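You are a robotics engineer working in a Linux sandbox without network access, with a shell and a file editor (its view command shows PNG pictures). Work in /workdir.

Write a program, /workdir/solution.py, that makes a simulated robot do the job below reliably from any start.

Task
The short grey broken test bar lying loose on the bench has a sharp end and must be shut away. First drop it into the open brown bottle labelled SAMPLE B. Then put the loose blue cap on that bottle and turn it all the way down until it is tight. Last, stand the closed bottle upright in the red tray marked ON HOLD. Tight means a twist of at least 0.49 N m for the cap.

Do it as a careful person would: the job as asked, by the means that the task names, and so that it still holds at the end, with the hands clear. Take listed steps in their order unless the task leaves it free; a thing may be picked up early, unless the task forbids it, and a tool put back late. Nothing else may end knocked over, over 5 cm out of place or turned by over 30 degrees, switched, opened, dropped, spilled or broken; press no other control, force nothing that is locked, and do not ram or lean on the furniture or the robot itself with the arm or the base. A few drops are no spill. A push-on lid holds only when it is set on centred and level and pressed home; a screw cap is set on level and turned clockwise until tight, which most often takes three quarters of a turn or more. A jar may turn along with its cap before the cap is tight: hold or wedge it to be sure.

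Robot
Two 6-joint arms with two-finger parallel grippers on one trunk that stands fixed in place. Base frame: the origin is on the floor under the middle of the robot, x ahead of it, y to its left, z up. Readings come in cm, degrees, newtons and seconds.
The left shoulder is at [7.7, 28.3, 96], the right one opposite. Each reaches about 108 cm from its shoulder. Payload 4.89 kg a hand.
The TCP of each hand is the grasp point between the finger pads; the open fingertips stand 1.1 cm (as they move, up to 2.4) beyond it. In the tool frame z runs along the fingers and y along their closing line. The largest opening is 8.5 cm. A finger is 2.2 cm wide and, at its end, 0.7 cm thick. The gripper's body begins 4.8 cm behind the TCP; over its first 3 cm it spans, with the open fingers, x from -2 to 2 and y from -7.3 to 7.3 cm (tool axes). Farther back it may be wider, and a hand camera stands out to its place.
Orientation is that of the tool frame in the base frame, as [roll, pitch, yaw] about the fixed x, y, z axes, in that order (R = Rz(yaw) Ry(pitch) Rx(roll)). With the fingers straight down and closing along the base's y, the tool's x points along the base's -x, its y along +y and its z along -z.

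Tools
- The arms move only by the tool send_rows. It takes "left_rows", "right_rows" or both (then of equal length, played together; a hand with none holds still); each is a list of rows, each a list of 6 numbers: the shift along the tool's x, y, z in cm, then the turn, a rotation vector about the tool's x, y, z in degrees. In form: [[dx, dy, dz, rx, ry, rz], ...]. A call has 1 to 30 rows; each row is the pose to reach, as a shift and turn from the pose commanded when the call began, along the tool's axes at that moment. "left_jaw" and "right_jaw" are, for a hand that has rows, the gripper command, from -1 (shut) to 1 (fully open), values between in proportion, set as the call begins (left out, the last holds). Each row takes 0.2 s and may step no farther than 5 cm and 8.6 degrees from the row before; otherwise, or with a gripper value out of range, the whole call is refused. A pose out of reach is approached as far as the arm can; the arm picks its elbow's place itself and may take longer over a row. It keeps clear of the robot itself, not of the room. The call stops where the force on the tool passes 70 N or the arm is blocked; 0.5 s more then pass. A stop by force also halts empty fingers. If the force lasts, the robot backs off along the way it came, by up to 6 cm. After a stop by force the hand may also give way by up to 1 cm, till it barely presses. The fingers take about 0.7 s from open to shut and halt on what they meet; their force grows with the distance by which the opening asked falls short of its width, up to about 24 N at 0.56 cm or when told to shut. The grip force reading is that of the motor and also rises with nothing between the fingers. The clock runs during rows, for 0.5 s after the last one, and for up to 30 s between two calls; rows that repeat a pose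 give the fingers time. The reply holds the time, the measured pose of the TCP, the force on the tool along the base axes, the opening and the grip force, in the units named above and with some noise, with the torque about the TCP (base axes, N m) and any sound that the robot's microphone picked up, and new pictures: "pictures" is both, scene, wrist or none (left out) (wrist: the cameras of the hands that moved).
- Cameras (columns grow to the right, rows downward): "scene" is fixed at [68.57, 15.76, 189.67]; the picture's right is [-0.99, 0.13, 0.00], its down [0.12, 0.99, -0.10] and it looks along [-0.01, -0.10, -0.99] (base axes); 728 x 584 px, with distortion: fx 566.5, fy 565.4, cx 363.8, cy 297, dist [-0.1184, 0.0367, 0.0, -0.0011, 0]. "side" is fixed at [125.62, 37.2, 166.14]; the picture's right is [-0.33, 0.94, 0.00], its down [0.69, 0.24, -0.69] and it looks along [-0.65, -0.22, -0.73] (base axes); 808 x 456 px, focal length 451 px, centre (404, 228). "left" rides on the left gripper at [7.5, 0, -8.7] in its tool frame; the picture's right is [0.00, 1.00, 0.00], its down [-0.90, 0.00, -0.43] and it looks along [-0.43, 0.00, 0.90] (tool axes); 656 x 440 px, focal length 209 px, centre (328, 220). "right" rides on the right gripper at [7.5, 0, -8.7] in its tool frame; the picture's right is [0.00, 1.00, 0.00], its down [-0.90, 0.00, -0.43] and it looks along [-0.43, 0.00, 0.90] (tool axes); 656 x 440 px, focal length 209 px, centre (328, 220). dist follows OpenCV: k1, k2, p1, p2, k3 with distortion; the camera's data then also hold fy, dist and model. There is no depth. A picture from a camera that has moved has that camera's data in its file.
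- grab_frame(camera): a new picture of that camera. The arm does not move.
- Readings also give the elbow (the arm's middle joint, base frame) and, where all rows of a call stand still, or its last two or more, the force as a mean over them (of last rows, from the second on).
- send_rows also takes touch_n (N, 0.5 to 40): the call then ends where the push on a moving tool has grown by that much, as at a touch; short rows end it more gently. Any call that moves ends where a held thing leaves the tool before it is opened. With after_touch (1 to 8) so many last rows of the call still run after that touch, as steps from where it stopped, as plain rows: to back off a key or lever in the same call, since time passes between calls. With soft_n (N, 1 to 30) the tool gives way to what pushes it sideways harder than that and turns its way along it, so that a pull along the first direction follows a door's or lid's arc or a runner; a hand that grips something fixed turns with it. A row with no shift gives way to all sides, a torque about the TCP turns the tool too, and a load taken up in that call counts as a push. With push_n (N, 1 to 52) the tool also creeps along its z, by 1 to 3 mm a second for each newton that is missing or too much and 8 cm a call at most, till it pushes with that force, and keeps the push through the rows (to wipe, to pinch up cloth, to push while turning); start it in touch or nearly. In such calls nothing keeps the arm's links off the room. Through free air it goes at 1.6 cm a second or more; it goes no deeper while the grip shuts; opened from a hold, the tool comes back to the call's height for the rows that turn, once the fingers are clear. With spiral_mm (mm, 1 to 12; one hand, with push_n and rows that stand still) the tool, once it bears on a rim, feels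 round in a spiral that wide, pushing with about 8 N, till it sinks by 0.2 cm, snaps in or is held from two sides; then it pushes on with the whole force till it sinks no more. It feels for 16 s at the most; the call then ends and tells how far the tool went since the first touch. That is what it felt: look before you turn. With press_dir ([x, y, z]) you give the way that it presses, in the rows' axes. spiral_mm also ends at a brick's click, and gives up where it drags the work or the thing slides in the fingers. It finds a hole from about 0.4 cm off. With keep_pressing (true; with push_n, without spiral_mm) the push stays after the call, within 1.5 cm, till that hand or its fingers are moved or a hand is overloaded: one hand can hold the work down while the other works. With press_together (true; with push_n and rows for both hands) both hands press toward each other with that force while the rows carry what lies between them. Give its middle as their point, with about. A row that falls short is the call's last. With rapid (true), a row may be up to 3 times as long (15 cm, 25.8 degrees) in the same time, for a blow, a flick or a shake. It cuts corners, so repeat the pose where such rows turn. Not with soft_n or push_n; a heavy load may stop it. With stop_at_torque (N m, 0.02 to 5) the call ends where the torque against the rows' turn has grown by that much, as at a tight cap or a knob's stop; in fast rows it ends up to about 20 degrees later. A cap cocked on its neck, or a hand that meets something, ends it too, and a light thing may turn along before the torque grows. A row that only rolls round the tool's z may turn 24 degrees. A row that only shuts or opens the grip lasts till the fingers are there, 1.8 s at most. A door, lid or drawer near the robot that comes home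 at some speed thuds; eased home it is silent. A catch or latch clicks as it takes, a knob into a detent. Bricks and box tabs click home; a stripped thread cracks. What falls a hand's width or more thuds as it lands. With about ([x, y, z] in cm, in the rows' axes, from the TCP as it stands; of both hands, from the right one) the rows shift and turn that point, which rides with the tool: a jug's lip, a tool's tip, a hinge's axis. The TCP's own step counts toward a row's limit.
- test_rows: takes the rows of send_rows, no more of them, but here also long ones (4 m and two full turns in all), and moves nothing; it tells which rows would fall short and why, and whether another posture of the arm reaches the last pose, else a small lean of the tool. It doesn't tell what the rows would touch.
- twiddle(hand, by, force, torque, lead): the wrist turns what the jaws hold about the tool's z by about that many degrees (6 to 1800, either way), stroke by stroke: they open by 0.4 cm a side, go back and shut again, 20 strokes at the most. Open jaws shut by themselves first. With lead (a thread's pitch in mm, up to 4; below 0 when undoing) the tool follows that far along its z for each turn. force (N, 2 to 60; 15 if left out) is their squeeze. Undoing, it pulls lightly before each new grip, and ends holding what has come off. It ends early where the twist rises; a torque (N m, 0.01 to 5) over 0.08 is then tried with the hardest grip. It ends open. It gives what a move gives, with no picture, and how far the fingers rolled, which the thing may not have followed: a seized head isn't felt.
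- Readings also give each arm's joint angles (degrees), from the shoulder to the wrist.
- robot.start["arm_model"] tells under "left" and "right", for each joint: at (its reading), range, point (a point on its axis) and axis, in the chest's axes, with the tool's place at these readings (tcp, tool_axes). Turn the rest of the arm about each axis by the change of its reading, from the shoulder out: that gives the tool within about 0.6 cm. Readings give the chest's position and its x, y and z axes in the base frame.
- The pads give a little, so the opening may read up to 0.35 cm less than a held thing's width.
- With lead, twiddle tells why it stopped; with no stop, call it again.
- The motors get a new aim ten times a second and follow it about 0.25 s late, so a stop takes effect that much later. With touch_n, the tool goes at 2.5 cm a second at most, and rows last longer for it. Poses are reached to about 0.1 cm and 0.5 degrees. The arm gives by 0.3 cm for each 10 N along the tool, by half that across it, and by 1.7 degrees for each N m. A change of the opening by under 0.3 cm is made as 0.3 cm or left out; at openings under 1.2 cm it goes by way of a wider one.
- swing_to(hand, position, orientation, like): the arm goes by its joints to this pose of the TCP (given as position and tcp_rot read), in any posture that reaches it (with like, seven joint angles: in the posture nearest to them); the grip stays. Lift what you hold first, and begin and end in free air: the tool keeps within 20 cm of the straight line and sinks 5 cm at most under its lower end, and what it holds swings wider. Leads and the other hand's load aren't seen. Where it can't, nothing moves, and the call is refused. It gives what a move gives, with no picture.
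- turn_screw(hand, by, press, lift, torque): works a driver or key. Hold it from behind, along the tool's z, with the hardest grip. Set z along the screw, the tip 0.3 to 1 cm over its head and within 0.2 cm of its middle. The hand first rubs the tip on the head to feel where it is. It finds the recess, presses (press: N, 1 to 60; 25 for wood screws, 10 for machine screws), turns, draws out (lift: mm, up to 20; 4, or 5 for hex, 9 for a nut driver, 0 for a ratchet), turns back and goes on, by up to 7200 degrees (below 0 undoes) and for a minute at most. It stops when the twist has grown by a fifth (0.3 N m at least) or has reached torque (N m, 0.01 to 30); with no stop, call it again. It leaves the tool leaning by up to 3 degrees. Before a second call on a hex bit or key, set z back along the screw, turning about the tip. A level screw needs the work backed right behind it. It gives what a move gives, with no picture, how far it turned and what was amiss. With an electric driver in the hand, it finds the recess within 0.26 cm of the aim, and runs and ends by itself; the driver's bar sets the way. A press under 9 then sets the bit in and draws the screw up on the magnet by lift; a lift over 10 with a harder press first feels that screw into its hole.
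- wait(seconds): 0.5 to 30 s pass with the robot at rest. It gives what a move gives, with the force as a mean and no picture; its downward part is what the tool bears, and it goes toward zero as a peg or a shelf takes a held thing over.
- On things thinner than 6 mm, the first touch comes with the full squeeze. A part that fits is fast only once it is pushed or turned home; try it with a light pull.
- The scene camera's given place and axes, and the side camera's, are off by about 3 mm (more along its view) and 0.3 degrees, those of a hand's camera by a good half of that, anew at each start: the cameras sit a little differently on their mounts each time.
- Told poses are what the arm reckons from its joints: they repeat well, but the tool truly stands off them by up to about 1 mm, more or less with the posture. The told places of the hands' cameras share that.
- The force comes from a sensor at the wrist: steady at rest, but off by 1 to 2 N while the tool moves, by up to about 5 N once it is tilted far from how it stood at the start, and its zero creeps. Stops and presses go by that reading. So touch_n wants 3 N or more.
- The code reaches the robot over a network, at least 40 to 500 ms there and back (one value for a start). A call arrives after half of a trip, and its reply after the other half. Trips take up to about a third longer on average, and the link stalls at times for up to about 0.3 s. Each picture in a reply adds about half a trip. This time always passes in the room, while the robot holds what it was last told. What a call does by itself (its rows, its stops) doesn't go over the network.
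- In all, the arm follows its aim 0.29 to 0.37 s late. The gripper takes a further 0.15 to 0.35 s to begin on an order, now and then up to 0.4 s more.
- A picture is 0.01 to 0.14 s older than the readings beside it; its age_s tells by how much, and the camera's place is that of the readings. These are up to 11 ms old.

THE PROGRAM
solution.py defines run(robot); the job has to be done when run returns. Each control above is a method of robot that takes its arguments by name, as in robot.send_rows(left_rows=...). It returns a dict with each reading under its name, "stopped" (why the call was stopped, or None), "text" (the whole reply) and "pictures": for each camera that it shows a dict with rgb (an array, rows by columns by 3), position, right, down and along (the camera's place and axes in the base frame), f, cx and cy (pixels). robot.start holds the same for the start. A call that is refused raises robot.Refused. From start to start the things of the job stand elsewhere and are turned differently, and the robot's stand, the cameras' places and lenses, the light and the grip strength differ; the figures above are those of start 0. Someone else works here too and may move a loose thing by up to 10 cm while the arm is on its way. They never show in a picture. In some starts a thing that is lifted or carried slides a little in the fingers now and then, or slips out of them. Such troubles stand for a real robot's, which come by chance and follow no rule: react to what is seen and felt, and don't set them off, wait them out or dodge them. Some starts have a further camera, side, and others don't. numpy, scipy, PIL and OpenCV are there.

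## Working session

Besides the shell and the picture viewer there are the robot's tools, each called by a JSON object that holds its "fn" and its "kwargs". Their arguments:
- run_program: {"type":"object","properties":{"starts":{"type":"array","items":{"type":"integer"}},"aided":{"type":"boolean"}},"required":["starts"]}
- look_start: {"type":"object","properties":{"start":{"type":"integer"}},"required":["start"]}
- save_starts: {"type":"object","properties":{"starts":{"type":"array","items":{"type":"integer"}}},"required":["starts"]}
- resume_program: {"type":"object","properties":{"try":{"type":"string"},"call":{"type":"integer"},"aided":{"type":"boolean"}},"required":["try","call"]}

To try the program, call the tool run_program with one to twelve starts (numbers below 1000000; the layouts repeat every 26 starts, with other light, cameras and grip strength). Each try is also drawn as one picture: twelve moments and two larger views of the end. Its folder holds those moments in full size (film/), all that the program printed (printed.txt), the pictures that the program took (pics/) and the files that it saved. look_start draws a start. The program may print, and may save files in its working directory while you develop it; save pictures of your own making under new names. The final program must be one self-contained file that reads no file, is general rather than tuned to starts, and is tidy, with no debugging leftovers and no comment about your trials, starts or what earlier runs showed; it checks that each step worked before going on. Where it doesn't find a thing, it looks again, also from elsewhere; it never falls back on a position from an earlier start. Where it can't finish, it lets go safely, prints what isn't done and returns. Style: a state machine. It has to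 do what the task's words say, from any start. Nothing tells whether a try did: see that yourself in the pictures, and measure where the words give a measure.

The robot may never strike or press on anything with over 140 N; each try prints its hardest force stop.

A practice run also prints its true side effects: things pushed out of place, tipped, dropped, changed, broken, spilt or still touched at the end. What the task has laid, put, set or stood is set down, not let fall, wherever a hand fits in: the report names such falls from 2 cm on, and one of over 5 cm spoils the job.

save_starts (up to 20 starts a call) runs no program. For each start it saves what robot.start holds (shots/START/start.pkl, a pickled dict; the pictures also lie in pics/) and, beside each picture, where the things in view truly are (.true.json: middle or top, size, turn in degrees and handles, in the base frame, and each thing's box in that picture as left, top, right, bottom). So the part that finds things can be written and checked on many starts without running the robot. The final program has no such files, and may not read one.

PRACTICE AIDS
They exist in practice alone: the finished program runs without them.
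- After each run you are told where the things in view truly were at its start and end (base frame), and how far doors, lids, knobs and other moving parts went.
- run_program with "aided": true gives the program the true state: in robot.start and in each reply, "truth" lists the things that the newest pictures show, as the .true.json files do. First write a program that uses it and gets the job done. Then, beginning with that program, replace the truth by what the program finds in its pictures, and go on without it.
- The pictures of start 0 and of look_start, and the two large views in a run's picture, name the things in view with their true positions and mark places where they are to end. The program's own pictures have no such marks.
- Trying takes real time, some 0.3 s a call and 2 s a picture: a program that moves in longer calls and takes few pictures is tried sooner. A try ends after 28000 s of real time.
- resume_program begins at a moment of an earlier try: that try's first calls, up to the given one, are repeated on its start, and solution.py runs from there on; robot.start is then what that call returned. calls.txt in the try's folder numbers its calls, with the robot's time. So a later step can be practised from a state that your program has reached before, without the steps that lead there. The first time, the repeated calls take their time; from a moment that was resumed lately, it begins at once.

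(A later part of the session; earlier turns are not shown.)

```bash
cd /workdir && cat src/a_geometry.py src/c_motion.py
```

```text
"""Shut the broken test bar in the sample bottle, cap it tightly and stand it in the red tray.

A state machine (class Job) drives the work. Things are found by fitting their outlines to
the pictures, and every move is checked against a sphere model of the arms beforehand.
Units: cm, degrees, N, N m; places are in the base frame.
"""
import collections
import enum
import functools
import itertools

import cv2
import numpy as np
from scipy.spatial.distance import cdist
from scipy.spatial.transform import Rotation

BENCH = 80.0                         # height of the bench top
FARTHEST = 112.0                     # no hand gets to anything farther ahead
OPEN = 8.5                           # the widest opening of the fingers
UP = np.array([0.0, 0.0, 1.0])

# Round things: (distance along the axis from the broad or open end, radius).
BOTTLE = ((0.0, 3.45), (0.3, 3.5), (8.9, 3.5), (11.6, 1.8), (13.6, 1.8))
CAPPED = BOTTLE[:4] + ((11.65, 2.38), (14.2, 2.38))
CAP = ((0.0, 2.38), (2.6, 2.38))
BAR = ((0.0, 0.75), (6.1, 0.75), (6.7, 0.5), (8.3, 0.46), (9.9, 0.3))
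TRAY = (16.0, 14.0, 3.0)             # length, width, height
KINDS = {BOTTLE: "bottle", CAPPED: "bottle", CAP: "cap", BAR: "bar"}
MOUTH = BOTTLE[-1][0]
CAP_HEIGHT = CAP[-1][0]
BAR_LENGTH = BAR[-1][0]
CAP_SEAT = 12.0                      # height of the cap's rim over the bottle's foot before it is turned


# ---------------------------------------------------------------- geometry

def sin(degrees):
    return np.sin(np.radians(degrees))


def cos(degrees):
    return np.cos(np.radians(degrees))


def unit(v):
    return np.asarray(v, float) / np.linalg.norm(v)


def heading(azimuth):
    return np.array([cos(azimuth), sin(azimuth), 0.0])


def azimuth_of(v):
    return float(np.degrees(np.arctan2(v[1], v[0])))


def apart(a, b):
    """Distance between two places as seen from above."""
    return float(np.hypot(a[0] - b[0], a[1] - b[1]))


def turn(axis, degrees):
    return Rotation.from_rotvec(np.asarray(axis, float) * degrees, degrees=True).as_matrix()


def tool_axes(azimuth, lean=0.0, roll=0.0):
    """Fingers lean from straight down toward the azimuth; at roll 0 the camera is underneath."""
    return Rotation.from_euler("ZYZ", [azimuth, 180.0 - lean, roll], degrees=True).as_matrix()


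def fingertip(opening):
    """How far the fingertips stand beyond the TCP."""
    return np.sqrt(5.5 ** 2 - (opening / 2 - 0.6) ** 2) - 3.05


def chain(a, b, radius, count):
    """A row of spheres (x, y, z, radius) from a to b."""
    return np.c_[np.linspace(a, b, count), np.full(count, radius)]


def placed(spheres, position, axes):
    return np.c_[spheres[:, :3] @ axes.T + position, spheres[:, 3]]


class Round:
    """A solid of revolution: its profile, the middle of its first end and its axis."""

    def __init__(self, profile, base, axis):
        self.profile, self.base, self.axis = profile, np.asarray(base, float), unit(axis)
        self.length = profile[-1][0]
        self.radius = max(r for _, r in profile)
        self.middle = self.at(self.length / 2)
        self.upright = self.axis[2] > 0.7
        self.lying_down = abs(self.axis[2]) <= 0.7
        self.kind = KINDS[profile]
        self.lowest = min(self.at(s)[2] - r * np.hypot(*self.axis[:2]) for s, r in profile)

    @classmethod
    def standing(cls, profile, x, y, floor=0.0):
        return cls(profile, [x, y, BENCH + floor], UP)

    @classmethod
    def lying(cls, profile, x, y, azimuth, floor=0.0):
        axis = heading(azimuth)
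        middle = np.array([x, y, BENCH + floor + max(r for _, r in profile)])
        return cls(profile, middle - axis * profile[-1][0] / 2, axis)

    def at(self, distance):
        return self.base + self.axis * distance

    def moved(self, position, axes):
        return Round(self.profile, axes @ self.base + position, axes @ self.axis)

    def reversed(self):
        return Round(self.profile, self.at(self.length), -self.axis)

    def seen_from(self, position, axes):
        return self.moved(-axes.T @ position, axes.T)

    def pieces(self):
        """Convex point sets whose union is the solid."""
        side = np.cross(self.axis, UP) if abs(self.axis[2]) < 0.7 else np.cross([1.0, 0, 0], self.axis)
        side = unit(side)
        angles = np.arange(0, 360, 7.5)[:, None]
        circle = cos(angles) * side + sin(angles) * np.cross(self.axis, side)
        rings = [self.at(s) + r * circle for s, r in self.profile]
        return [np.vstack([a, (a + b) / 2, b]) for a, b in zip(rings, rings[1:])]

    def spheres(self):
        """A thin shell of spheres that follows the surface, or one row of them if slender."""
        if self.radius < 1:
            return chain(self.at(0.5), self.at(self.length - 0.5), self.radius, 9)
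        points = np.vstack([piece[::4] for piece in self.pieces()])
        return np.c_[points, np.zeros(len(points))]

    def distance(self, points):
        rel = points - self.base
        along = rel @ self.axis
        out = np.linalg.norm(rel - along[:, None] * self.axis, axis=1)
        best = np.full(len(points), np.inf)
        stations = np.array(self.profile)
        for (s0, r0), (s1, r1) in zip(stations, stations[1:]):
            t = ((along - s0) * (s1 - s0) + (out - r0) * (r1 - r0)) / ((s1 - s0) ** 2 + (r1 - r0) ** 2)
            t = np.clip(t, 0, 1)
            best = np.minimum(best, np.hypot(along - s0 - t * (s1 - s0),
                                             np.maximum(out - r0 - t * (r1 - r0), 0)))
        within = (along > 0) & (along < self.length) & (out < np.interp(along, *stations.T))
        return np.where(within, 0.0, best)


def bar_over(bottle, depth):
    """The bar, tip down, that far inside the bottle's mouth."""
    return Round(BAR, bottle.at(MOUTH + BAR_LENGTH - depth), -bottle.axis)


def cap_over(bottle, height):
    """The cap with its rim at that height over the bottle's foot."""
    return Round(CAP, bottle.at(height), bottle.axis)


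class Tray:
    FLOOR = 0.4
    CORNER = 1.0

    def __init__(self, x, y, azimuth):
        self.middle, self.azimuth = np.array([x, y, BENCH]), azimuth
        self.axes = turn(UP, azimuth)

    def pieces(self):
        angles = np.arange(4.5, 360, 9.0)
        arcs = np.c_[cos(angles), sin(angles)]
        rim = np.sign(arcs) * (np.array(TRAY[:2]) / 2 - self.CORNER) + arcs * self.CORNER
        rim = np.vstack([rim, (rim + np.roll(rim, 1, axis=0)) / 2])
        points = np.vstack([np.c_[rim, np.full(len(rim), z)] for z in (0.0, TRAY[2])])
        return [points @ self.axes.T + self.middle]

    def inset(self, points):
        """How far inside the outer wall the points lie, seen from above; below 0 outside."""
        over = np.abs((np.asarray(points) - self.middle) @ self.axes)[..., :2] - np.array(TRAY[:2]) / 2
        return -np.linalg.norm(np.maximum(over, 0), axis=-1) - np.minimum(over.max(axis=-1), 0)

    def distance(self, points):
        to_wall = np.maximum(np.abs(self.inset(points) - 0.2) - 0.2, 0)
        return np.hypot(to_wall, np.maximum(points[:, 2] - BENCH - TRAY[2], 0))


# ---------------------------------------------------------------- the arms

@functools.lru_cache(maxsize=None)
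def gripper_spheres(opening):
    """The gripper with its camera as spheres in the tool frame."""
    half, tip = opening / 2, fingertip(opening)
    elbow = (5.7 + 0.09 * opening, -6.3 - 0.27 * opening)
    parts = [chain((0, 0, -13.5), (0, 0, -25.5), 3.8, 5),
             chain((8.05, 0, -9.95), (8.05, 0, -9.95), 1.9, 1),
             chain((6, 0, -11), (4, 0, -12), 0.6, 2)]
    parts += [chain(heading(a) * 2.7 - UP * 11.2, heading(a) * 2.7 - UP * 13, 1.1, 2) for a in range(0, 360, 45)]
    for y in (-1, 1):
        parts.append(chain((-4.5, 0.7 * y, -9.5), (-4.5, 0.7 * y, -10.9), 1.45, 2))
        for x in (-1, 1):
            parts += [chain((0.55 * x, (half + 0.5) * y, tip - 0.5),
                            (0.55 * x, (half + 0.6) * y, tip - 3.5), 0.58, 4),
                      chain((0.7 * x, (half + 2.3) * y, tip - 5), (0.7 * x, elbow[0] * y, elbow[1]), 0.85, 4),
                      chain((1.1 * x, (half + 1.1) * y, tip - 4.8), (1.1 * x, 1.6 * y, -7.3), 0.85, 4),
                      chain((0.95 * x, 0.8 * y, -5.8), (0.95 * x, 3.2 * y, -8.6), 1.05, 3)]
    return np.vstack(parts)


class Arm:
    """Closed-form kinematics of one arm with its elbow up and its wrist ahead of the forearm."""

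    LOW = np.array([-165.0, -90.0, 10.0, -60.0, 30.0, -169.0])
    HIGH = np.array([165.0, 108.0, 155.0, 255.0, 135.0, 169.0])

    def __init__(self, model, chest):
        point, axis = np.array(model["point"]), np.array(model["axis"])
        self.base = point[0] + chest
        self.side = -np.sign(axis[0][2])                  # +1 for the left arm
        across = axis[1]

        def span(a, b):
            return np.linalg.norm(np.cross(point[b] - point[a], across))

        self.upper, self.fore = span(1, 3), span(3, 4)
        self.offset = (point[5] - point[0]) @ across
        self.wrist = (point[6] - point[5]) @ axis[5] * self.side
        self.hand = (np.array(model["tcp"]) - point[5]) @ np.array(model["tool_axes"])[2]

    def joints(self, position, axes):
        """The six joint angles for a pose, or None where it is out of easy reach."""
        z = axes[:, 2]
        rel = position - self.hand * z - self.base
        spread = np.hypot(rel[0], rel[1])
        if spread < 2 * abs(self.offset):
            return None
        plane = azimuth_of(rel) - np.degrees(np.arcsin(self.offset / spread))
        ahead, across = heading(plane), heading(plane + 90)
        link = np.array([-z[2] * across[1], z[2] * across[0], z[0] * across[1] - z[1] * across[0]])
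        link /= np.linalg.norm(link) + 1e-9
        rel = rel - self.wrist * link
        out, up = rel @ ahead, rel[2]
        bend = (out ** 2 + up ** 2 - self.upper ** 2 - self.fore ** 2) / (2 * self.upper * self.fore)
        if abs(bend) > 1:
            return None
        elbow = np.arccos(bend)
        shoulder = np.arctan2(out, up) - np.arctan2(self.fore * np.sin(elbow), self.upper + self.fore * bend)
        q = np.degrees([np.radians(-self.side * plane), shoulder, elbow,
                        shoulder + elbow + np.arctan2(link[2], link @ ahead),
                        np.arccos(np.clip(-self.side * z @ across, -1, 1)),
                        -self.side * np.arctan2(link @ axes[:, 1], -link @ axes[:, 0])])
        return q if np.all(q >= self.LOW) and np.all(q <= self.HIGH) else None

    def skeleton(self, q):
        """The elbow, the wrist, the offset from the arm's plane to the hand's, the last link and the tool's axes."""
        plane = -self.side * q[0]
        ahead, across = heading(plane), heading(plane + 90)
        elbow = self.base + self.upper * (sin(q[1]) * ahead + cos(q[1]) * UP)
        wrist = elbow + self.fore * (sin(q[1] + q[2]) * ahead + cos(q[1] + q[2]) * UP)
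        rise = q[3] - q[1] - q[2]
        link = cos(rise) * ahead + sin(rise) * UP
        z = sin(q[4]) * (sin(rise) * ahead - cos(rise) * UP) - self.side * cos(q[4]) * across
        x = -cos(q[5]) * link - self.side * sin(q[5]) * np.cross(link, z)
        return elbow, wrist, across * self.offset, link, np.c_[x, np.cross(z, x), z]

    def pose(self, q):
        _, wrist, inward, link, axes = self.skeleton(q)
        return wrist + inward + self.wrist * link + self.hand * axes[:, 2], axes

    def link_spheres(self, q):
        elbow, wrist, inward, link, _ = self.skeleton(q)
        return np.vstack([chain(self.base + inward, elbow + inward, 6.0, 7),
                          chain(elbow, wrist, 4.5, 10),
                          chain(wrist - 0.15 * inward, wrist + inward, 4.2, 5),
                          chain(wrist + inward - 2 * link, wrist + inward + self.wrist * link, 4.2, 4)])



# ---------------------------------------------------------------- moving

class Setback(Exception):
    """A step did not work; the message tells what was seen or felt."""


class Grip:
    """A way to take a round thing.

    The tool's z meets the thing's axis at `station`, `depth` beyond the TCP, and makes the angle
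    `slant` with the way back along that axis. With `camera` 1 the camera is toward the first end.
    """

    def __init__(self, station, slant, depth, width=0.0, opening=OPEN, stand_off=0.0, camera=1):
        self.station, self.slant, self.depth, self.camera = station, slant, depth, camera
        self.width, self.opening, self.stand_off = width, opening, stand_off

    def pose(self, thing, azimuth, back=0.0):
        """The tool's pose on the thing; it comes from above if that lies, else toward the azimuth."""
        inward = -UP if thing.lying_down else heading(azimuth)
        inward = unit(inward - (inward @ thing.axis) * thing.axis)
        z = sin(self.slant) * inward - cos(self.slant) * thing.axis
        x = -self.camera * (cos(self.slant) * inward + sin(self.slant) * thing.axis)
        return thing.at(self.station) - (self.depth + back) * z, np.c_[x, np.cross(z, x), z]


def bar_grip(slant, camera):
    """Close to the bar's centre of mass, with the fingertips just off the bench."""
    lean = abs(slant - 90)
    height = 0.15 + fingertip(1.5) * cos(lean) + 1.1 * sin(lean)
    return Grip(3.4, slant, (height - BAR[0][1]) / cos(lean), 1.55, 3.6, 6.0, camera)


def cap_grip(slant, camera=1):
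    """With the fingertips just off the bench when the cap stands; at slant 90, from above when it lies."""
    lean = min(slant, 180 - slant) % 90
    depth = (0.35 + fingertip(4.6) * cos(lean) + 1.1 * sin(lean) - CAP_HEIGHT / 2) / cos(lean)
    return Grip(CAP_HEIGHT / 2, slant, depth, 4.65, 6.4, 5.0, camera)


def bottle_grip(station, slant, camera=1):
    return Grip(station, slant, 0.5, 6.95, OPEN, 9.0, camera)


WOUND = 325          # clockwise turn that is left in a wrist that is wound back
DROP_GRIPS = [bar_grip(slant, -1) for slant in (100, 112)]
BAR_GRIPS = [bar_grip(slant, camera) for slant in (90, 70, 110, 55, 125) for camera in (-1, 1)]
SCREW_GRIP = cap_grip(0)
CAP_GRIPS = [cap_grip(slant, camera) for slant in (0, 25, 45, 90, 135) for camera in (1, -1)]
HOLD_GRIPS = [bottle_grip(5.6, 65), bottle_grip(5.2, 62)]
BOTTLE_GRIPS = [bottle_grip(7.0, 55), bottle_grip(7.3, 65), bottle_grip(7.0, 45)]
LYING_GRIPS = [bottle_grip(5.6, slant, camera) for slant in (90, 110) for camera in (1, -1)]


def line(start, end, step=2.5):
    """Poses along a straight way, without the first."""
    twist = Rotation.from_matrix(start[1].T @ end[1]).as_rotvec(degrees=True)
    count = int(np.ceil(max(np.linalg.norm(end[0] - start[0]) / step, np.linalg.norm(twist) / 7.0, 1)))
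    return [(start[0] + (end[0] - start[0]) * t, start[1] @ turn(twist, t)) for t in np.arange(1, count + 1) / count]


def shifted(pose, offset):
    return pose[0] + offset, pose[1]


def alike(pose, other, distance, degrees):
    angle = np.degrees(Rotation.from_matrix(pose[1].T @ other[1]).magnitude())
    return np.linalg.norm(pose[0] - other[0]) < distance and angle < degrees


def placing(load, target, axes):
    """The tool pose, turned as little as may be from these axes, that brings its load to the target."""
    axes = Rotation.from_rotvec(np.cross(axes @ load.axis, target.axis)).as_matrix() @ axes
    return target.middle - axes @ load.middle, axes


class Hand:
    """One arm with its gripper: its readings, what it holds and its basic moves."""

    def __init__(self, rig, name):
        self.rig, self.name = rig, name
        self.arm = Arm(rig.readings["arm_model"][name], np.array(rig.readings["chest position"]))
        self.rest = (self.arm.base + [34.0, 0.0, 19.0], tool_axes(0))
        self.grip = None                     # how the fingers are closed on something
        self.load = None                     # what they have lifted, in the tool frame
        self.camera_error = np.zeros(3)      # in the tool frame

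    def reading(self, name):
        return np.array(self.rig.readings[f"{self.name}_{name}"], float)

    @property
    def pose(self):
        return self.reading("position"), Rotation.from_euler("xyz", self.reading("tcp_rot"), degrees=True).as_matrix()

    @property
    def joints(self):
        return np.delete(self.reading("joint angles"), 2)

    @property
    def opening(self):
        return float(self.reading("gripper_width"))

    @property
    def other(self):
        return self.rig.right if self is self.rig.left else self.rig.left

    @property
    def carried(self):
        """The load in the base frame."""
        return self.load.moved(*self.pose)

    @property
    def roll_left(self):
        """How far the wrist can still turn clockwise."""
        return Arm.HIGH[5] + self.arm.side * self.joints[5]

    def spheres(self, pose=None, opening=None):
        """The gripper and the arm as spheres, now or at a pose; None if that is out of reach."""
        joints = self.joints if pose is None else self.arm.joints(*pose)
        if joints is None:
            return None
        gripper = gripper_spheres(round(opening or self.opening, 1))
        return np.vstack([placed(gripper, *(pose or self.pose)), self.arm.link_spheres(joints)])

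    def downward(self, position, roll_left):
        """The pose with the fingers straight down and that much clockwise turn left; None if out of reach."""
        joints = self.arm.joints(position, tool_axes(azimuth_of(position - self.arm.base)))
        if joints is None:
            return None
        joints[5] = self.arm.side * (roll_left - Arm.HIGH[5])
        return position, self.arm.pose(joints)[1]

    def raised(self, pose, height):
        """The pose lifted to that height, or as near to it as the arm reaches."""
        higher = (shifted(pose, UP * rise) for rise in np.arange(height - pose[0][2], 0, -1.0))
        return next((one for one in higher if self.arm.joints(*one) is not None), pose)

    def crossing(self, start, end, stride, straight):
        """Poses from start to end, turned as the joints would turn them, on a straight line or on the joints' arc."""
        first, last = (self.arm.joints(*pose) for pose in (start, end))
        first = self.joints if first is None else first
        places, axes = map(np.array, zip(*map(self.arm.pose, np.linspace(first, last, 25))))
        turns = Rotation.from_matrix(axes)
        swing = 24 * np.degrees((turns[:-1].inv() * turns[1:]).magnitude().max())
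        length = np.linalg.norm(end[0] - start[0] if straight else 24 * np.diff(places, axis=0), axis=-1).max()
        shares = np.linspace(0, 1, int(np.ceil(max(swing / 6.0, length / stride, 1))) + 1)[1:]
        arc = [self.arm.pose(first + (last - first) * t) for t in shares]
        return [(start[0] + (end[0] - start[0]) * t, pose[1]) for t, pose in zip(shares, arc)] if straight else arc

    def send(self, rows, opening=None, **options):
        """Play rows; return why the call stopped, or None."""
        if opening is not None:
            options[f"{self.name}_jaw"] = float(np.clip(2 * opening / OPEN - 1, -1, 1))
        options[f"{self.name}_rows"] = [[float(v) for v in row] for row in rows]
        stopped = self.rig.call("send_rows", **options)["stopped"]
        if self.load and "left the tool" in (stopped or ""):
            self.lose_hold()
        for hand in self.rig.hands:
            if hand.grip and hand.opening < hand.grip.width - 0.6:
                hand.lose_hold()
        return stopped

    def lose_hold(self):
        self.release()
        raise Setback(f"the {self.name} hand lost what it held")

    def follow(self, poses, opening=None, **options):
        """Run through the poses, in as many calls as it takes; return why that stopped, or None."""
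        poses = list(poses) + [poses[-1]]
        while poses:
            position, axes = self.pose
            poses[:1] = line(self.pose, poses[0], 4.5)
            rows = []
            while poses and len(rows) < 30 and (not rows or np.linalg.norm(rows[-1][3:]) < 110):
                aim = poses.pop(0)
                twist = Rotation.from_matrix(axes.T @ aim[1]).as_rotvec(degrees=True)
                rows.append(np.r_[axes.T @ (aim[0] - position), twist])
            stopped = self.send(rows, opening, **options)
            if stopped:
                return stopped
            if not alike(self.pose, aim, 1.5, 6.0):
                return "it fell short"
        return None

    def go(self, poses, opening=None):
        """Run through poses in free air."""
        stopped = self.follow(poses, opening)
        if stopped:
            raise Setback(f"the {self.name} arm did not get through: {stopped}")

    def move(self, pose):
        """Go straight to a pose and take out what error remains."""
        self.go(line(self.pose, pose))
        if not alike(self.pose, pose, 0.12, 1.0):
            self.go(line(self.pose, pose))

    def feel(self, pose, force=4.0):
        """Creep straight toward a pose; True if something is touched on the way."""
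        return bool(self.follow(line(self.pose, pose, 0.4), touch_n=force))

    def roll(self, degrees, step, **options):
        """Turn about the fingers' line, clockwise as seen along them."""
        angles = np.linspace(0, degrees, int(np.ceil(abs(degrees) / step)) + 1)[1:]
        stopped = len(angles) and self.send([[0, 0, 0, 0, 0, angle] for angle in angles], **options)
        if stopped:
            raise Setback(f"the {self.name} wrist did not get round: {stopped}")

    def set_fingers(self, opening):
        self.send([np.zeros(6)] * 5, opening)

    def close_on(self, grip):
        self.set_fingers(0.0)
        if abs(self.opening - grip.width) > 0.45:
            width = self.opening
            self.set_fingers(grip.opening)
            self.draw_back(grip.stand_off)
            raise Setback(f"the {self.name} fingers closed to {width:.1f} cm instead of {grip.width:.1f}")
        self.grip = grip

    def release(self):
        opening, self.grip, self.load = self.grip.opening, None, None
        self.set_fingers(opening)

    def let_go(self):
        """Open the fingers and draw them off along their own length."""
        distance = self.grip.stand_off
        self.release()
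        self.draw_back(distance)

    def draw_back(self, distance):
        self.go(line(self.pose, shifted(self.pose, -distance * self.pose[1][:, 2]), 1.5))


class Rig:
    """The robot with its newest readings."""

    def __init__(self, robot):
        self.robot = robot
        self.readings = dict(robot.start)
        self.fixed_cameras = [name for name in ("scene", "side") if name in robot.start["pictures"]]
        self.left, self.right = self.hands = Hand(self, "left"), Hand(self, "right")

    @property
    def carrier(self):
        """The hand that has a load, if any."""
        return next((hand for hand in self.hands if hand.load), None)

    @property
    def upper_first(self):
        return sorted(self.hands, key=lambda hand: -hand.pose[0][2])

    def call(self, control, **arguments):
        try:
            reply = getattr(self.robot, control)(**arguments)
        except self.robot.Refused as refusal:
            raise Setback(f"a call was refused: {refusal}") from None
        self.readings.update(reply)
        return reply

    def view(self, camera):
        view = View(self.call("grab_frame", camera=camera)["pictures"][camera])
        for hand in self.hands:
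            if hand.name == camera:
                view.position = view.position - hand.pose[1] @ hand.camera_error
        view.hide(np.vstack([hand.spheres() for hand in self.hands]))
        return view


class Room:
    """What is known to stand on the bench, and the ways through it."""

    NARROW, SAFE, AMPLE = 0.1, 1.2, 3.0

    def __init__(self):
        self.bench = self.tray = None
        self.things = {}
        self.least = self.SAFE       # the narrowest gap that a hand is sent through
        self.failed = []             # poses in which taking a thing did not work

    def gap(self, spheres, skip=None):
        """The distance from the spheres to the nearest thing on the bench."""
        solids = [self.bench, self.tray] + [thing for kind, thing in self.things.items() if kind != skip]
        return min([(solid.distance(spheres[:, :3]) - spheres[:, 3]).min() for solid in solids if solid] or [np.inf])

    def clearance(self, hand, pose, opening=None, load=None, skip=None, others=None, floor=0.0):
        """The narrowest gap round a hand at a pose; below 0 where it cannot be there."""
        spheres = hand.spheres(pose, opening)
        if spheres is None:
            return -np.inf
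        if load is not None:
            spheres = np.vstack([spheres, placed(load.spheres(), *pose)])
        if (spheres[:, 2] - spheres[:, 3]).min() < BENCH + floor - 0.1:
            return -np.inf
        others = hand.other.spheres() if others is None else others
        to_other = (cdist(spheres[:, :3], others[:, :3]) - spheres[:, 3:] - others[:, 3]).min()
        return min(self.gap(spheres, skip), to_other + 0.5)

    def way(self, hand, goal, opening=None):
        """Poses that lead up and across to over the goal, and those that lead down to it, clear of everything."""
        if hand.arm.joints(*goal) is None:
            raise Setback(f"the {hand.name} hand cannot reach that far")
        start, width = hand.pose, max(hand.opening, opening or 0.0)
        if hand.load is None:
            margins, stride, heights = (2.5, 1.0), 3.5, BENCH + np.array([23.0, 30.0, 17.0, 38.0, 11.0])
        else:
            grounded = start[0][2] - hand.carried.lowest + BENCH
            margins, stride = (1.3, 0.7), 2.0
            heights = np.maximum(grounded + np.array([1.5, 3, 5, 8, 12, 17, 22, 28]), goal[0][2])

        def clearance(pose, floor=0.0):
            return self.clearance(hand, pose, width, hand.load, floor=floor)

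        at_ends = np.array([max(clearance(end), -1.0) - 0.2 for end in (start, goal)])
        for margin, straight, height in itertools.product(margins, (True, False), heights):
            leave, arrive = np.minimum(at_ends, margin)
            a, b = hand.raised(start, height), hand.raised(goal, height)
            up, across, down = line(start, a, stride), hand.crossing(a, b, stride, straight), line(b, goal)
            if (all(clearance(pose, 0.7) >= min(margin, max(leave, arrive) + 0.2) for pose in across)
                    and all(clearance(pose, -1.0) >= leave for pose in up)
                    and all(clearance(pose) >= arrive for pose in down)):
                return up + across, down
        raise Setback(f"there is no clear way for the {hand.name} hand")

    def travel(self, hand, goal, opening=None):
        over, down = self.way(hand, goal, opening)
        hand.go(over + down, opening)

    def edge_away(self, hand):
        """Shift a hemmed-in hand a little toward where it has most room."""
        poses = [shifted(hand.pose, 3.0 * unit(way)) for way in itertools.product((0, -1, 1), repeat=3) if any(way)]
        best = max([hand.pose] + poses, key=lambda pose: min(self.clearance(hand, pose, load=hand.load), 8.0))
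        hand.follow(line(hand.pose, best, 1.0))

    def approach(self, hand, grip, thing, skip=None, others=None, lift=0.0):
        """The merit of the best azimuth from which the hand can use the grip on the thing, and that azimuth."""
        straight = azimuth_of(thing.middle - hand.arm.base)
        if thing.lying_down:
            options = [(0.0, straight)]
        elif grip.slant == 0:
            poses = [(left, hand.downward(grip.pose(thing, 0)[0], left)) for left in range(WOUND, 0, -30)]
            options = [(0.003 * (WOUND - left), azimuth_of(-pose[1][:, 0])) for left, pose in poses if pose]
        else:
            options = [(0.012 * abs(swing), straight + swing) for swing in range(-75, 76, 15)]
        best = None
        for cost, azimuth in sorted(options, key=lambda option: option[0]):
            if best and best[0] >= self.AMPLE - cost:
                break
            poses = [grip.pose(thing, azimuth, back) for back in (0.0, grip.stand_off / 2, grip.stand_off)]
            failures = sum(alike(poses[0], pose, 2.0, 20.0) for pose in self.failed)
            cost, gap = cost + 1.5 * failures, self.AMPLE if failures < 3 else -np.inf
            for pose in poses + [shifted(poses[0], UP * lift)]:
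                if gap >= self.least:
                    gap = min(gap, self.clearance(hand, pose, grip.opening, skip=skip or thing.kind, others=others))
            if gap >= self.least and (best is None or gap - cost > best[0]):
                best = gap - cost, azimuth
        return best

    def free_places(self, kind, near, room):
        """Bare places with that much room to the other things, the nearest first."""
        places = Plan.XY[::12, ::12].reshape(-1, 2)
        places = places[Plan.read((self.bench.to_marks > 4.0) & (self.bench.to_edge > 8.0), places)]
        places = places[np.argsort(np.linalg.norm(places - near[:2], axis=1))]
        return [(x, y) for x, y in places[:150] if self.gap(np.array([[x, y, BENCH + 1.0, 0.0]]), kind) > room]
```

```bash
cd /workdir && sed -n 1,330p src/d_job.py
```

```text
# ---------------------------------------------------------------- planning

BAR_DEPTH = 4.6                      # how far the bar is put into the bottle before it is let go
TRAY_HOVER = 4.7                     # how high the bottle is carried over the tray's floor
WORK_PLACE = np.array([74.0, 0.0])   # where both hands have the easiest reach

Taking = collections.namedtuple("Taking", "hand grip azimuth")
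# To bring a thing, standing or lying, to a place where suits() holds.
Remedy = collections.namedtuple("Remedy", "kind suits lying", defaults=(None, False))


def first_good(options):
    """Of (merit, plan) pairs in order of preference, the first good plan, else the best one, else None."""
    fallback = (-np.inf, None)
    for merit, plan in options:
        if merit > 1.7:
            return plan
        fallback = max(fallback, (merit, plan), key=lambda pair: pair[0])
    return fallback[1]


class Planner:
    """Chooses hands, grips and places. A method gives None where there is no way."""

    def __init__(self, rig, room):
        self.rig, self.room = rig, room

    def hands_for(self, thing):
        return sorted(self.rig.hands, key=lambda hand: apart(hand.arm.base, thing.middle))

    def insertion(self, hand, grip):
        bottle = self.room.things["bottle"]
        return self.room.approach(hand, grip, bar_over(bottle, BAR_DEPTH), skip="bottle", lift=BAR_DEPTH + 3)

    def bar_taking(self):
        """How to take the bar so that it can be put into the bottle."""
        bar = self.room.things["bar"]

        def options():
            for grip, hand in itertools.product(DROP_GRIPS, self.hands_for(bar)):
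                pick = self.room.approach(hand, grip, bar, lift=10)
                if pick and self.insertion(hand, grip):
                    yield pick[0], Taking(hand, grip, pick[1])

        return first_good(options())

    def watch_pose(self, watcher, azimuth):
        """Where a hand's camera sees the bottle's mouth from the side, as against that azimuth."""
        for distance, angle in itertools.product((15, 22, 30, 40), (90, 105, 70, 120, 55)):
            pose = Grip(MOUTH + 3, 48, distance).pose(self.room.things["bottle"], azimuth - watcher.arm.side * angle)
            if self.room.clearance(watcher, pose, OPEN) > 4.0:
                return pose
        raise Setback("the free hand cannot get a view of the bottle")

    def sweep(self, capper):
        """All the room that a hand needs to put the cap on and turn it."""
        seated = cap_over(self.room.things["bottle"], CAP_SEAT)
        poses = [capper.downward(SCREW_GRIP.pose(seated, 0, back)[0], left)
                 for back in (-0.5, 6.0) for left in range(WOUND, 0, -40)]
        return None if None in poses else np.vstack([capper.spheres(pose, SCREW_GRIP.opening) for pose in poses])

    def capping(self):
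        """How one hand holds the bottle and the other takes the cap, if that is still loose."""
        bottle, cap = self.room.things["bottle"], self.room.things.get("cap")

        def options():
            for capper in self.hands_for(cap or bottle):
                holder, needed = capper.other, self.sweep(capper)
                pick = self.room.approach(capper, SCREW_GRIP, cap, lift=16) if cap else (np.inf, None)
                if needed is None or pick is None:
                    continue
                if cap:
                    needed = np.vstack([needed, capper.spheres(SCREW_GRIP.pose(cap, pick[1]), SCREW_GRIP.opening)])
                for grip in HOLD_GRIPS:
                    hold = self.room.approach(holder, grip, bottle, others=needed)
                    if hold:
                        plan = Taking(holder, grip, hold[1]), Taking(capper, SCREW_GRIP, pick[1])
                        yield min(pick[0], hold[0]), plan

        return first_good(options())

    def transfer(self, thing, grips, targets):
        """How to take a thing so that it can be brought to the first of the targets that allows it."""
        picks = [(hand, grip, self.room.approach(hand, grip, thing, lift=TRAY_HOVER))
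                 for grip in grips for hand in self.hands_for(thing)]
        picks = [(hand, grip, pick) for hand, grip, pick in picks if pick]

        def options():
            for target in targets:
                for hand, grip, pick in picks:
                    put = self.room.approach(hand, grip, target, lift=TRAY_HOVER)
                    if put:
                        yield min(pick[0], put[0]), (Taking(hand, grip, pick[1]), target)

        return first_good(options()) if picks else None

    def tray_places(self):
        """The closed bottle in the tray: in its middle, or nearer if the reach is short."""
        tray = self.room.tray
        places = [tray.middle + distance * unit((hand.arm.base - tray.middle) * [1, 1, 0])
                  for distance in (1.0, 2.0) for hand in self.hands_for(tray)]
        return [Round.standing(CAPPED, x, y, Tray.FLOOR) for x, y, _ in [tray.middle] + places]

    def storing(self):
        return self.transfer(self.room.things["bottle"], BOTTLE_GRIPS, self.tray_places())

    def bench_places(self, thing, near, lying):
        places = self.room.free_places(thing.kind, near, 11.0)[:40:2]
        if lying:
            return [Round.lying(thing.profile, x, y, azimuth) for x, y in places for azimuth in (270, 90, 0, 180)]
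        return [Round.standing(thing.profile, x, y) for x, y in places]

    def better_places(self, remedy):
        """Places on the bench where the thing would suit."""
        things = self.room.things
        thing = things[remedy.kind]
        for target in self.bench_places(thing, WORK_PLACE, remedy.lying):
            things[remedy.kind] = target
            good = remedy.suits is None or remedy.suits()
            things[remedy.kind] = thing
            if good:
                yield target

    def rearrangement(self, remedies):
        """How to carry out the first of the remedies that can be carried out."""
        grips = {"bottle": BOTTLE_GRIPS + HOLD_GRIPS + LYING_GRIPS, "cap": CAP_GRIPS, "bar": BAR_GRIPS}
        for remedy in remedies:
            if remedy.kind in self.room.things:
                places = itertools.islice(self.better_places(remedy), 12 if remedy.lying else 6)
                plan = self.transfer(self.room.things[remedy.kind], grips[remedy.kind], places)
                if plan:
                    return plan
        return None


# ---------------------------------------------------------------- the job

TIGHT = 0.49                         # the twist that the task asks for
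TWIST_AIM = 0.68                     # leaves a margin for friction and the sensor's error
LOOKOUTS = ((78.0, 18.0), (78.0, -18.0), (70.0, 45.0), (70.0, -45.0), (88.0, 10.0))


class State(enum.Enum):
    SURVEY = enum.auto()
    CHOOSE = enum.auto()
    TAKE_BAR = enum.auto()
    AIM_BAR = enum.auto()
    DROP_BAR = enum.auto()
    INSPECT_BOTTLE = enum.auto()
    HOLD_BOTTLE = enum.auto()
    TAKE_CAP = enum.auto()
    SET_CAP = enum.auto()
    GRIP_CAP = enum.auto()
    TURN_CAP = enum.auto()
    TAKE_BOTTLE = enum.auto()
    STORE_BOTTLE = enum.auto()
    REARRANGE = enum.auto()
    PUT_DOWN = enum.auto()
    RECOVER = enum.auto()
    GIVE_UP = enum.auto()
    REPORT = enum.auto()


class Job:
    """The state machine: each state is the method of its name and returns the next state."""

    MOST_VISITS = 18                 # of any one state
    MOST_SEARCHES = 4                # in vain, one after another

    def __init__(self, robot):
        self.rig, self.room = Rig(robot), Room()
        self.planner = Planner(self.rig, self.room)
        self.things = self.room.things
        self.plan = None
        self.bar_in = False          # believed to be in the bottle
        self.bar_dropped = False     # let go inside the mouth
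        self.bar_sought = False      # looked for all over the bench in vain
        self.bar_seen = False        # seen in the bottle
        self.cap_on = self.tight = self.stored = False
        self.turned = 0.0            # how far the cap has been turned on
        self.refuted = []            # things as they seemed from afar, but not from near by
        self.load_setbacks = 0       # since the load was lifted
        self.vain_searches = 0

    def run(self):
        state, visits = State.SURVEY, collections.Counter()
        while state:
            visits[state] += 1
            state = state if visits[state] <= self.MOST_VISITS else State.GIVE_UP
            state = self.attempt(getattr(self, state.name.lower()))

    def attempt(self, step):
        """Do a step. Whatever goes wrong in it, the hands are then brought to safety."""
        try:
            return step()
        except Exception as trouble:
            print(f"Setback in {step.__name__}: {trouble}.")
            return State.RECOVER

    # -- looking

    def park(self):
        for hand in self.rig.upper_first:
            if not hand.grip and not alike(hand.pose, hand.rest, 1.0, 5.0):
                try:
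                    self.room.travel(hand, hand.rest, OPEN)
                except Setback:
                    for either in (hand.other, hand):
                        self.room.edge_away(either)
                    raise

    def views(self):
        """Pictures of the bench from one place after another."""
        for camera in self.rig.fixed_cameras + [hand.name for hand in self.rig.hands if hand.load]:
            yield self.rig.view(camera)
        for x, y in LOOKOUTS:
            place = np.array([x, y, BENCH + 34.0])
            hand = min(self.rig.hands, key=lambda hand: (bool(hand.load), apart(hand.arm.base, place)))
            pose = place, tool_axes(azimuth_of(place - hand.arm.base), 10)
            self.park()
            if self.room.clearance(hand, pose, OPEN) > 6.0:
                self.room.travel(hand, pose, OPEN)
                yield self.rig.view(hand.name)

    def missing(self, found):
        wanted = ["tray", "bottle"] + ["cap"] * (not self.cap_on) + ["bar"] * (not self.bar_in)
        held = self.rig.carrier and self.rig.carrier.load.kind
        return [kind for kind in wanted if kind != held and not found.get(kind)]

    def believable(self, thing):
        """The thing, unless looks from near by have twice shown that it is not there."""
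        refuted = [other for other in self.refuted if thing and other.kind == thing.kind
                   and apart(other.middle, thing.middle) < 1.0 and other.axis @ thing.axis > cos(20)]
        return thing if len(refuted) < 2 else None

    def search(self, plan, found):
        """Add what a picture shows of the missing things to those found."""
        clear_view = not found and not self.rig.carrier
        found["tray"] = found.get("tray") or find_tray(plan)
        if found["tray"] and (clear_view or not self.room.bench):
            self.room.bench = Bench(plan, found["tray"])
        bench = self.room.bench
        if not bench:
            return
        if "bottle" in self.missing(found):
            bottle = found["bottle"] = self.believable(find_bottle(plan, bench, CAPPED if self.cap_on else BOTTLE))
            if bottle and self.bar_seen and not self.tight and not self.rig.carrier:
                self.cap_on = wears_cap(plan.view, bottle)
                found["bottle"] = Round(CAPPED if self.cap_on else BOTTLE, bottle.base, bottle.axis)
        if found.get("bottle"):
            plan.view.cover(found["bottle"])
        for kind, find in (("cap", find_cap), ("bar", find_bar)):
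            if kind in self.missing(found):
                found[kind] = self.believable(find(plan, bench))

    def survey(self):
        """Clear the view and find all that the job still needs."""
        self.park()
        found = {}
        for view in self.views():
            self.search(Plan(view), found)
            if not self.missing(found):
                break
        self.park()
        missing = self.missing(found)
        found = {kind: thing for kind, thing in found.items() if thing and not (kind == "cap" and self.cap_on)}
        if found:
            self.room.bench.discount(found.values())
        cap, known = found.get("cap"), self.things.get("cap")
        if cap and known and apart(cap.middle, known.middle) < 2.0:      # its posture shows better from near by
            found["cap"] = known.moved((cap.middle - known.middle) * [1, 1, 0], np.eye(3))
        self.room.tray = found.pop("tray", self.room.tray)
        if missing == ["bar"] and not self.refuted:                      # it may be in the bottle
            self.bar_in = self.bar_sought = True
            missing = []
        if not missing:
            self.things.clear()
        self.things.update(found)
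        return self.not_found(missing) if missing else State.CHOOSE

    def not_found(self, missing):
        """Free the hands and search once more, or give up."""
        print(f"I do not find the {' or the '.join(missing)}.")
        self.refuted.clear()
        self.vain_searches += 1
        if self.vain_searches >= self.MOST_SEARCHES:
            return State.GIVE_UP
        return State.PUT_DOWN if self.rig.carrier else State.SURVEY

    def note(self, kind, thing):
        """Take over what a look from near by has shown."""
        if thing is None:
            self.refuted.append(self.things[kind])
            raise Setback(f"the {kind} is not where it was")
        former, self.things[kind] = self.things[kind], thing
        if thing.axis @ former.axis < cos(35):
            raise Setback(f"the {kind} lies another way than it seemed from afar")
        return thing

    def mind_bottle(self, hand):
        """Before a hand goes down, make sure that the bottle has not been moved."""
        bottle, missed = self.things["bottle"], False
        for camera in [hand.name] + self.rig.fixed_cameras:
            view = self.rig.view(camera)
            if in_sight(view, bottle):
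                if refit(view, bottle):
                    return
                missed = True
        if missed:
            raise Setback("the bottle is not where it was")

    # -- deciding

    def choose(self):
        self.vain_searches = 0
        if self.rig.carrier:
            return self.go_on_with(self.rig.carrier)
        planner, bottle, cap = self.planner, self.things["bottle"], self.things.get("cap")
        self.stored = self.tight and bottle.upright and self.room.tray.inset(bottle.base) > bottle.radius - 0.6
        if self.stored:
            return State.REPORT
        if not bottle.upright:
            return self.stand_up("bottle")
        if self.tight:
            return self.decide(State.TAKE_BOTTLE, planner.storing, Remedy("bottle", planner.storing))
        if not self.bar_in:
            suits = planner.bar_taking
            return self.decide(State.TAKE_BAR, suits, Remedy("bottle", lambda: suits() and planner.capping()),
```

```bash
cd /workdir && sed -n 331,640p src/d_job.py
```

```text
                               Remedy("bottle", suits), Remedy("bar", suits, lying=True), Remedy("cap", suits),
                               Remedy("bar", lying=True))
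        if cap and not cap.upright:
            return self.stand_up("cap")
        suits = planner.capping
        return self.decide(State.INSPECT_BOTTLE, suits, Remedy("bottle", suits), Remedy("cap", suits), Remedy("cap"))

    def stand_up(self, kind):
        """Right an overturned thing; failing that, first lay it so that it can be righted."""
        righting = functools.partial(self.planner.rearrangement, [Remedy(kind)])
        return self.decide(State.REARRANGE, righting, Remedy(kind, righting, lying=True))

    def decide(self, state, planning, *remedies):
        """Go on to the state if there is a plan for it, else first move something. Narrow gaps come last."""
        sure = [remedy for remedy in remedies if remedy.suits]
        for least, choices in ((Room.SAFE, sure), (Room.NARROW, [*remedies, Remedy("bottle")])):
            self.room.least = least
            plan = planning()
            self.plan = plan or self.planner.rearrangement(choices)
            if self.plan:
                return state if plan else State.REARRANGE
        raise Setback("no hand can get at the things as they lie")

    def go_on_with(self, hand):
        """After a setback with a load in hand: try once more, or put it down to take it anew."""
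        if self.load_setbacks < 2:
            if hand.load.kind == "bottle" and self.tight:
                return State.STORE_BOTTLE
            if hand.grip in DROP_GRIPS and self.things["bottle"].upright and self.planner.insertion(hand, hand.grip):
                return State.AIM_BAR
        return State.PUT_DOWN

    # -- handling

    def take(self, taking, kind, measured=None):
        """Come at a thing, look at it from near by and close the fingers on it."""
        hand, grip, azimuth = taking
        self.room.failed.append(grip.pose(self.things[kind], azimuth))           # till it has worked
        over, down = self.room.way(hand, grip.pose(self.things[kind], azimuth, grip.stand_off), grip.opening)
        hand.go(over, grip.opening)
        if not hand.other.grip:
            self.mind_bottle(hand)
        hand.go(down)
        view = self.rig.view(hand.name)
        thing = self.note(kind, refit(view, self.things[kind]))
        if measured:
            if not in_line(view, thing, measured):
                raise Setback(f"the {kind} is not where I measured it")
            thing = self.things[kind] = measured
        hand.move(grip.pose(thing, azimuth, grip.stand_off - 1.5))
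        self.close_in(hand, grip, grip.pose(thing, azimuth))
        self.room.failed.pop()
        position, axes = hand.pose
        self.things[kind] = thing.moved(axes[:, 1] * ((position - thing.at(grip.station)) @ axes[:, 1]), np.eye(3))

    def close_in(self, hand, grip, goal):
        """Feel the last stretch to a thing and close the fingers on it."""
        if hand.feel(goal):
            if not alike(hand.pose, goal, 0.6, 3.0):
                hand.draw_back(grip.stand_off)
                raise Setback("the fingers met something on their way")
            hand.draw_back(0.2)
        hand.close_on(grip)

    def pick_up(self, taking, kind):
        hand = taking.hand
        self.take(taking, kind)
        hand.load, self.load_setbacks = self.things.pop(kind).seen_from(*hand.pose), 0
        hand.go(line(hand.pose, shifted(hand.pose, UP), 0.5))

    def standing_pose(self, targets):
        """The pose that stands the load on the first of the places that it can get to."""
        hand = self.rig.carrier
        for target in targets:
            put = self.room.approach(hand, hand.grip, target, lift=TRAY_HOVER)
            if put:
                return placing(hand.load, target, hand.grip.pose(target, put[1])[1])
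        raise Setback(f"the {hand.load.kind} cannot be brought to its place")

    def set_down(self, pose, height, slack=np.inf):
        """Bring the load that high over its place, lower it till it is borne, and let go."""
        hand = self.rig.carrier
        kind = hand.load.kind
        self.room.travel(hand, shifted(pose, UP * height))
        if not hand.feel(shifted(pose, -1.5 * UP)):
            raise Setback(f"nothing bears the {kind}")
        if hand.pose[0][2] > pose[0][2] + slack:
            raise Setback(f"the {kind} met something on the way down")
        self.things[kind] = hand.load.moved(*pose)
        hand.let_go()

    def rearrange(self):
        taking, target = self.plan
        self.pick_up(taking, target.kind)
        self.set_down(self.standing_pose([target]), 1.8)
        return State.SURVEY

    def put_down(self):
        thing = self.rig.carrier.carried
        standing, lying = (self.planner.bench_places(thing, thing.middle, lying) for lying in (False, True))
        self.set_down(self.standing_pose(lying if thing.kind == "bar" else standing + lying), 3.0)
        return State.SURVEY

    # -- the bar

    def take_bar(self):
        self.pick_up(self.plan, "bar")
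        return State.AIM_BAR

    def bar_pose(self, depth, axes):
        """The pose with these axes in which the bar reaches that far through the middle of the mouth."""
        return self.things["bottle"].at(MOUTH) - axes @ self.rig.carrier.load.at(BAR_LENGTH - depth), axes

    def aim_bar(self):
        """Bring the bar up to the mouth, tip down, while the other hand's camera measures both from the side."""
        hand = self.rig.carrier
        watcher, azimuth = hand.other, self.planner.insertion(hand, hand.grip)[1]
        axes = hand.grip.pose(bar_over(self.things["bottle"], 0), azimuth)[1]
        self.room.travel(hand, shifted(self.bar_pose(-3.5, axes), -7.0 * heading(azimuth)))
        self.room.travel(watcher, self.planner.watch_pose(watcher, azimuth), OPEN)
        before, first_place = self.rig.view(watcher.name), hand.pose[0]
        self.note("bottle", triangulate([self.rig.view(hand.name), before], self.things["bottle"]))
        hand.move(shifted(self.bar_pose(-3.5, axes), -3.5 * heading(azimuth)))
        position, axes = hand.pose
        after = self.rig.view(watcher.name)
        bar = find_held_bar(before, after, position - first_place, hand.carried, hand.grip.station, axes)
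        if bar is None:
            raise Setback("I cannot make out the bar between the fingers")
        hand.load = bar.seen_from(position, axes)
        if bar.axis[2] > -cos(17):
            self.load_setbacks += 1
            raise Setback("the bar has turned in the fingers")
        hand.move(shifted(self.bar_pose(-2.0, axes), -2.0 * heading(azimuth)))
        hand.move(self.bar_pose(-1.5, axes))
        return State.DROP_BAR

    def drop_bar(self):
        """Let go only once the bar is well inside the neck and the bottle has not been pushed."""
        hand = self.rig.carrier
        over, inside = hand.pose, self.bar_pose(BAR_DEPTH, hand.pose[1])
        blocked = hand.feel(inside, 3.5) and not alike(hand.pose, inside, 0.6, 5.0)
        if blocked or not refit(self.rig.view(hand.other.name), self.things["bottle"], 0.4):
            hand.move(shifted(over, UP))
            raise Setback("the bar met the bottle")
        self.bar_in = self.bar_dropped = True
        hand.let_go()
        return State.SURVEY

    # -- the cap

    def inspect_bottle(self):
        """Look into the bottle for the bar. Two looks half a turn apart also cancel the camera's error."""
        hand = self.plan[1].hand
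        hand.camera_error = np.zeros(3)
        over = self.things["bottle"].at(MOUTH + 5.5)
        self.room.travel(hand, hand.downward(over, WOUND - 225), OPEN)
        places, seen = [], self.cap_on
        for roll_left in (WOUND - 225, WOUND - 45, WOUND - 135, WOUND - 315):
            if seen and len(places) >= 2:
                break
            hand.roll(hand.roll_left - roll_left, 15)
            view = self.rig.view(hand.name)
            bottle = self.note("bottle", refit(view, self.things["bottle"]))
            places.append((bottle.base, hand.pose[1]))
            seen = seen or shows_bar_inside(view, bottle)
        (first, axes), (second, _) = places[:2]
        if apart(first, second) > 2.0:
            raise Setback("the looks at the bottle disagree")
        hand.camera_error = axes.T @ (first - second) / 2
        self.things["bottle"] = Round(bottle.profile, (first + second) / 2, UP)
        self.bar_seen = seen and (self.bar_seen or not self.cap_on)
        if not seen and not self.bar_sought:
            self.bar_in = False
            raise Setback("I do not see the bar in the bottle")
        self.bar_in = seen or self.bar_dropped
        return State.HOLD_BOTTLE if self.bar_in else State.GIVE_UP

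    def hold_bottle(self):
        self.park()
        self.take(self.plan[0], "bottle", measured=self.things["bottle"])
        return State.GRIP_CAP if self.cap_on else State.TAKE_CAP

    def take_cap(self):
        self.pick_up(self.plan[1], "cap")
        return State.SET_CAP

    def set_cap(self):
        """Lower the cap over the neck; where it bears on the rim, feel round for the way down."""
        hand, bottle = self.rig.carrier, self.things["bottle"]
        axes = hand.downward(bottle.at(MOUTH + 3), WOUND)[1]

        def pose(height):
            return placing(hand.load, cap_over(bottle, height), axes)

        def excess():
            return hand.carried.base[2] - bottle.base[2] - CAP_SEAT

        self.room.travel(hand, pose(MOUTH + 2.0))
        for offset in np.outer([0.0, 0.7, -0.7], heading(self.plan[0].azimuth)):
            hand.move(shifted(pose(MOUTH + 1.5), offset))
            touched = hand.feel(shifted(pose(CAP_SEAT - 0.8), offset), 5.0)
            if touched and excess() > 0.6:
                hand.send([np.zeros(6)] * 3, push_n=8, spiral_mm=8)
            if touched and abs(excess()) < 0.6:
                self.things["bottle"] = Round(CAPPED, bottle.base, UP)
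                hand.load, self.cap_on, self.turned = None, True, 0.0
                return State.TURN_CAP
            hand.move(shifted(hand.pose, UP * (MOUTH + 1.5 - CAP_SEAT - excess())))
        raise Setback("the cap does not go over the neck")

    def grip_cap(self):
        """Take the cap on the neck with the wrist wound back. A pinch crosswise first centres a cocked one."""
        hand = self.plan[1].hand
        place = SCREW_GRIP.pose(cap_over(self.things["bottle"], CAP_SEAT - 0.25), 0)[0]
        if not hand.grip:
            self.room.travel(hand, hand.downward(place + 5.0 * UP, WOUND - 90), OPEN)
            self.close_in(hand, SCREW_GRIP, hand.downward(place, WOUND - 90))
        place[:2] = hand.pose[0][:2]
        hand.release()
        hand.roll(hand.roll_left - WOUND, 18)
        hand.move((place, hand.pose[1]))
        hand.close_on(SCREW_GRIP)
        return State.TURN_CAP

    def turn_cap(self):
        """One stroke of the wrist, in steps that get short as the twist rises."""
        hand = self.plan[1].hand
        self.rig.call("wait", seconds=0.5)
        zero = hand.reading("moment")[2]
        twist = stroke = firm = 0.0
        while twist < TWIST_AIM and firm < 36:
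            step = 20.0 if twist < 0.15 else 6.0
            if hand.roll_left < step + 3:
                return State.GRIP_CAP
            hand.roll(step, 5, **({"push_n": 8} if twist < 0.15 else {}))
            twist = hand.reading("moment")[2] - zero
            stroke, self.turned = stroke + step, self.turned + step
            firm += step * (twist > TIGHT + 0.07)
            if twist > 0.3 and self.turned < 150:
                hand.roll(-stroke, 8)
                self.turned = 150.0
                raise Setback("the cap binds too early")
        self.tight = True
        for hand in self.rig.upper_first:
            hand.let_go()
        return State.SURVEY

    # -- the tray

    def take_bottle(self):
        self.pick_up(self.plan[0], "bottle")
        return State.STORE_BOTTLE

    def store_bottle(self):
        """Carry the bottle low up to the tray and touch the bench there, which tells if it has slid.

        Then check the tray, lift the bottle over the wall and stand it down.
        """
        hand, tray = self.rig.carrier, self.room.tray
        goal = self.standing_pose(self.planner.tray_places())
        way = line((np.r_[hand.pose[0][:2], goal[0][2]], hand.pose[1]), goal, 1.0)
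        outside = [shifted(pose, 1.2 * UP) for pose in way if tray.inset(hand.load.moved(*pose).base) < 0]
        clear = [pose for pose in outside if self.room.clearance(hand, pose, load=hand.load) > 2.0]
        if clear:
            self.room.travel(hand, clear[-1])
            if hand.feel(shifted(hand.pose, -3.0 * UP)):
                hand.load = hand.carried.moved(UP * (BENCH - hand.carried.lowest), np.eye(3)).seen_from(*hand.pose)
        views = [view for view in map(self.rig.view, self.rig.fixed_cameras) if in_sight(view, tray)]
        for view in views:
            view.hide(placed(hand.load.spheres(), *hand.pose) + [0, 0, 0, 0.8])
        if views and not any(refit_tray(view, tray) for view in views):
            raise Setback("the tray is not where it was")
        self.set_down(self.standing_pose(self.planner.tray_places()), TRAY_HOVER, slack=2.0)
        return State.SURVEY

    # -- the end, and what went wrong

    def recover(self):
        """Let go of what stands by itself; a load stays in the hand."""
        self.load_setbacks += 1
        for hand in self.rig.upper_first:
            if hand.grip and not hand.load:
                hand.let_go()
        return State.SURVEY

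    def give_up(self):
        self.attempt(self.recover)
        if self.rig.carrier:
            self.attempt(self.put_down)
        self.attempt(self.park)
        return State.REPORT

    def report(self):
        steps = (("put the bar into the bottle", self.bar_seen or (self.bar_in and self.bar_dropped)),
                 ("turn the cap tight", self.tight), ("stand the bottle in the red tray", self.stored))
        for step, done in steps:
            print(f"{'Done' if done else 'Not done'}: {step}.")
        if self.bar_in and self.bar_dropped and not self.bar_seen:
            print("The bar was let go inside the mouth, but I could not see it in the bottle.")


def run(robot):
    Job(robot).run()
```

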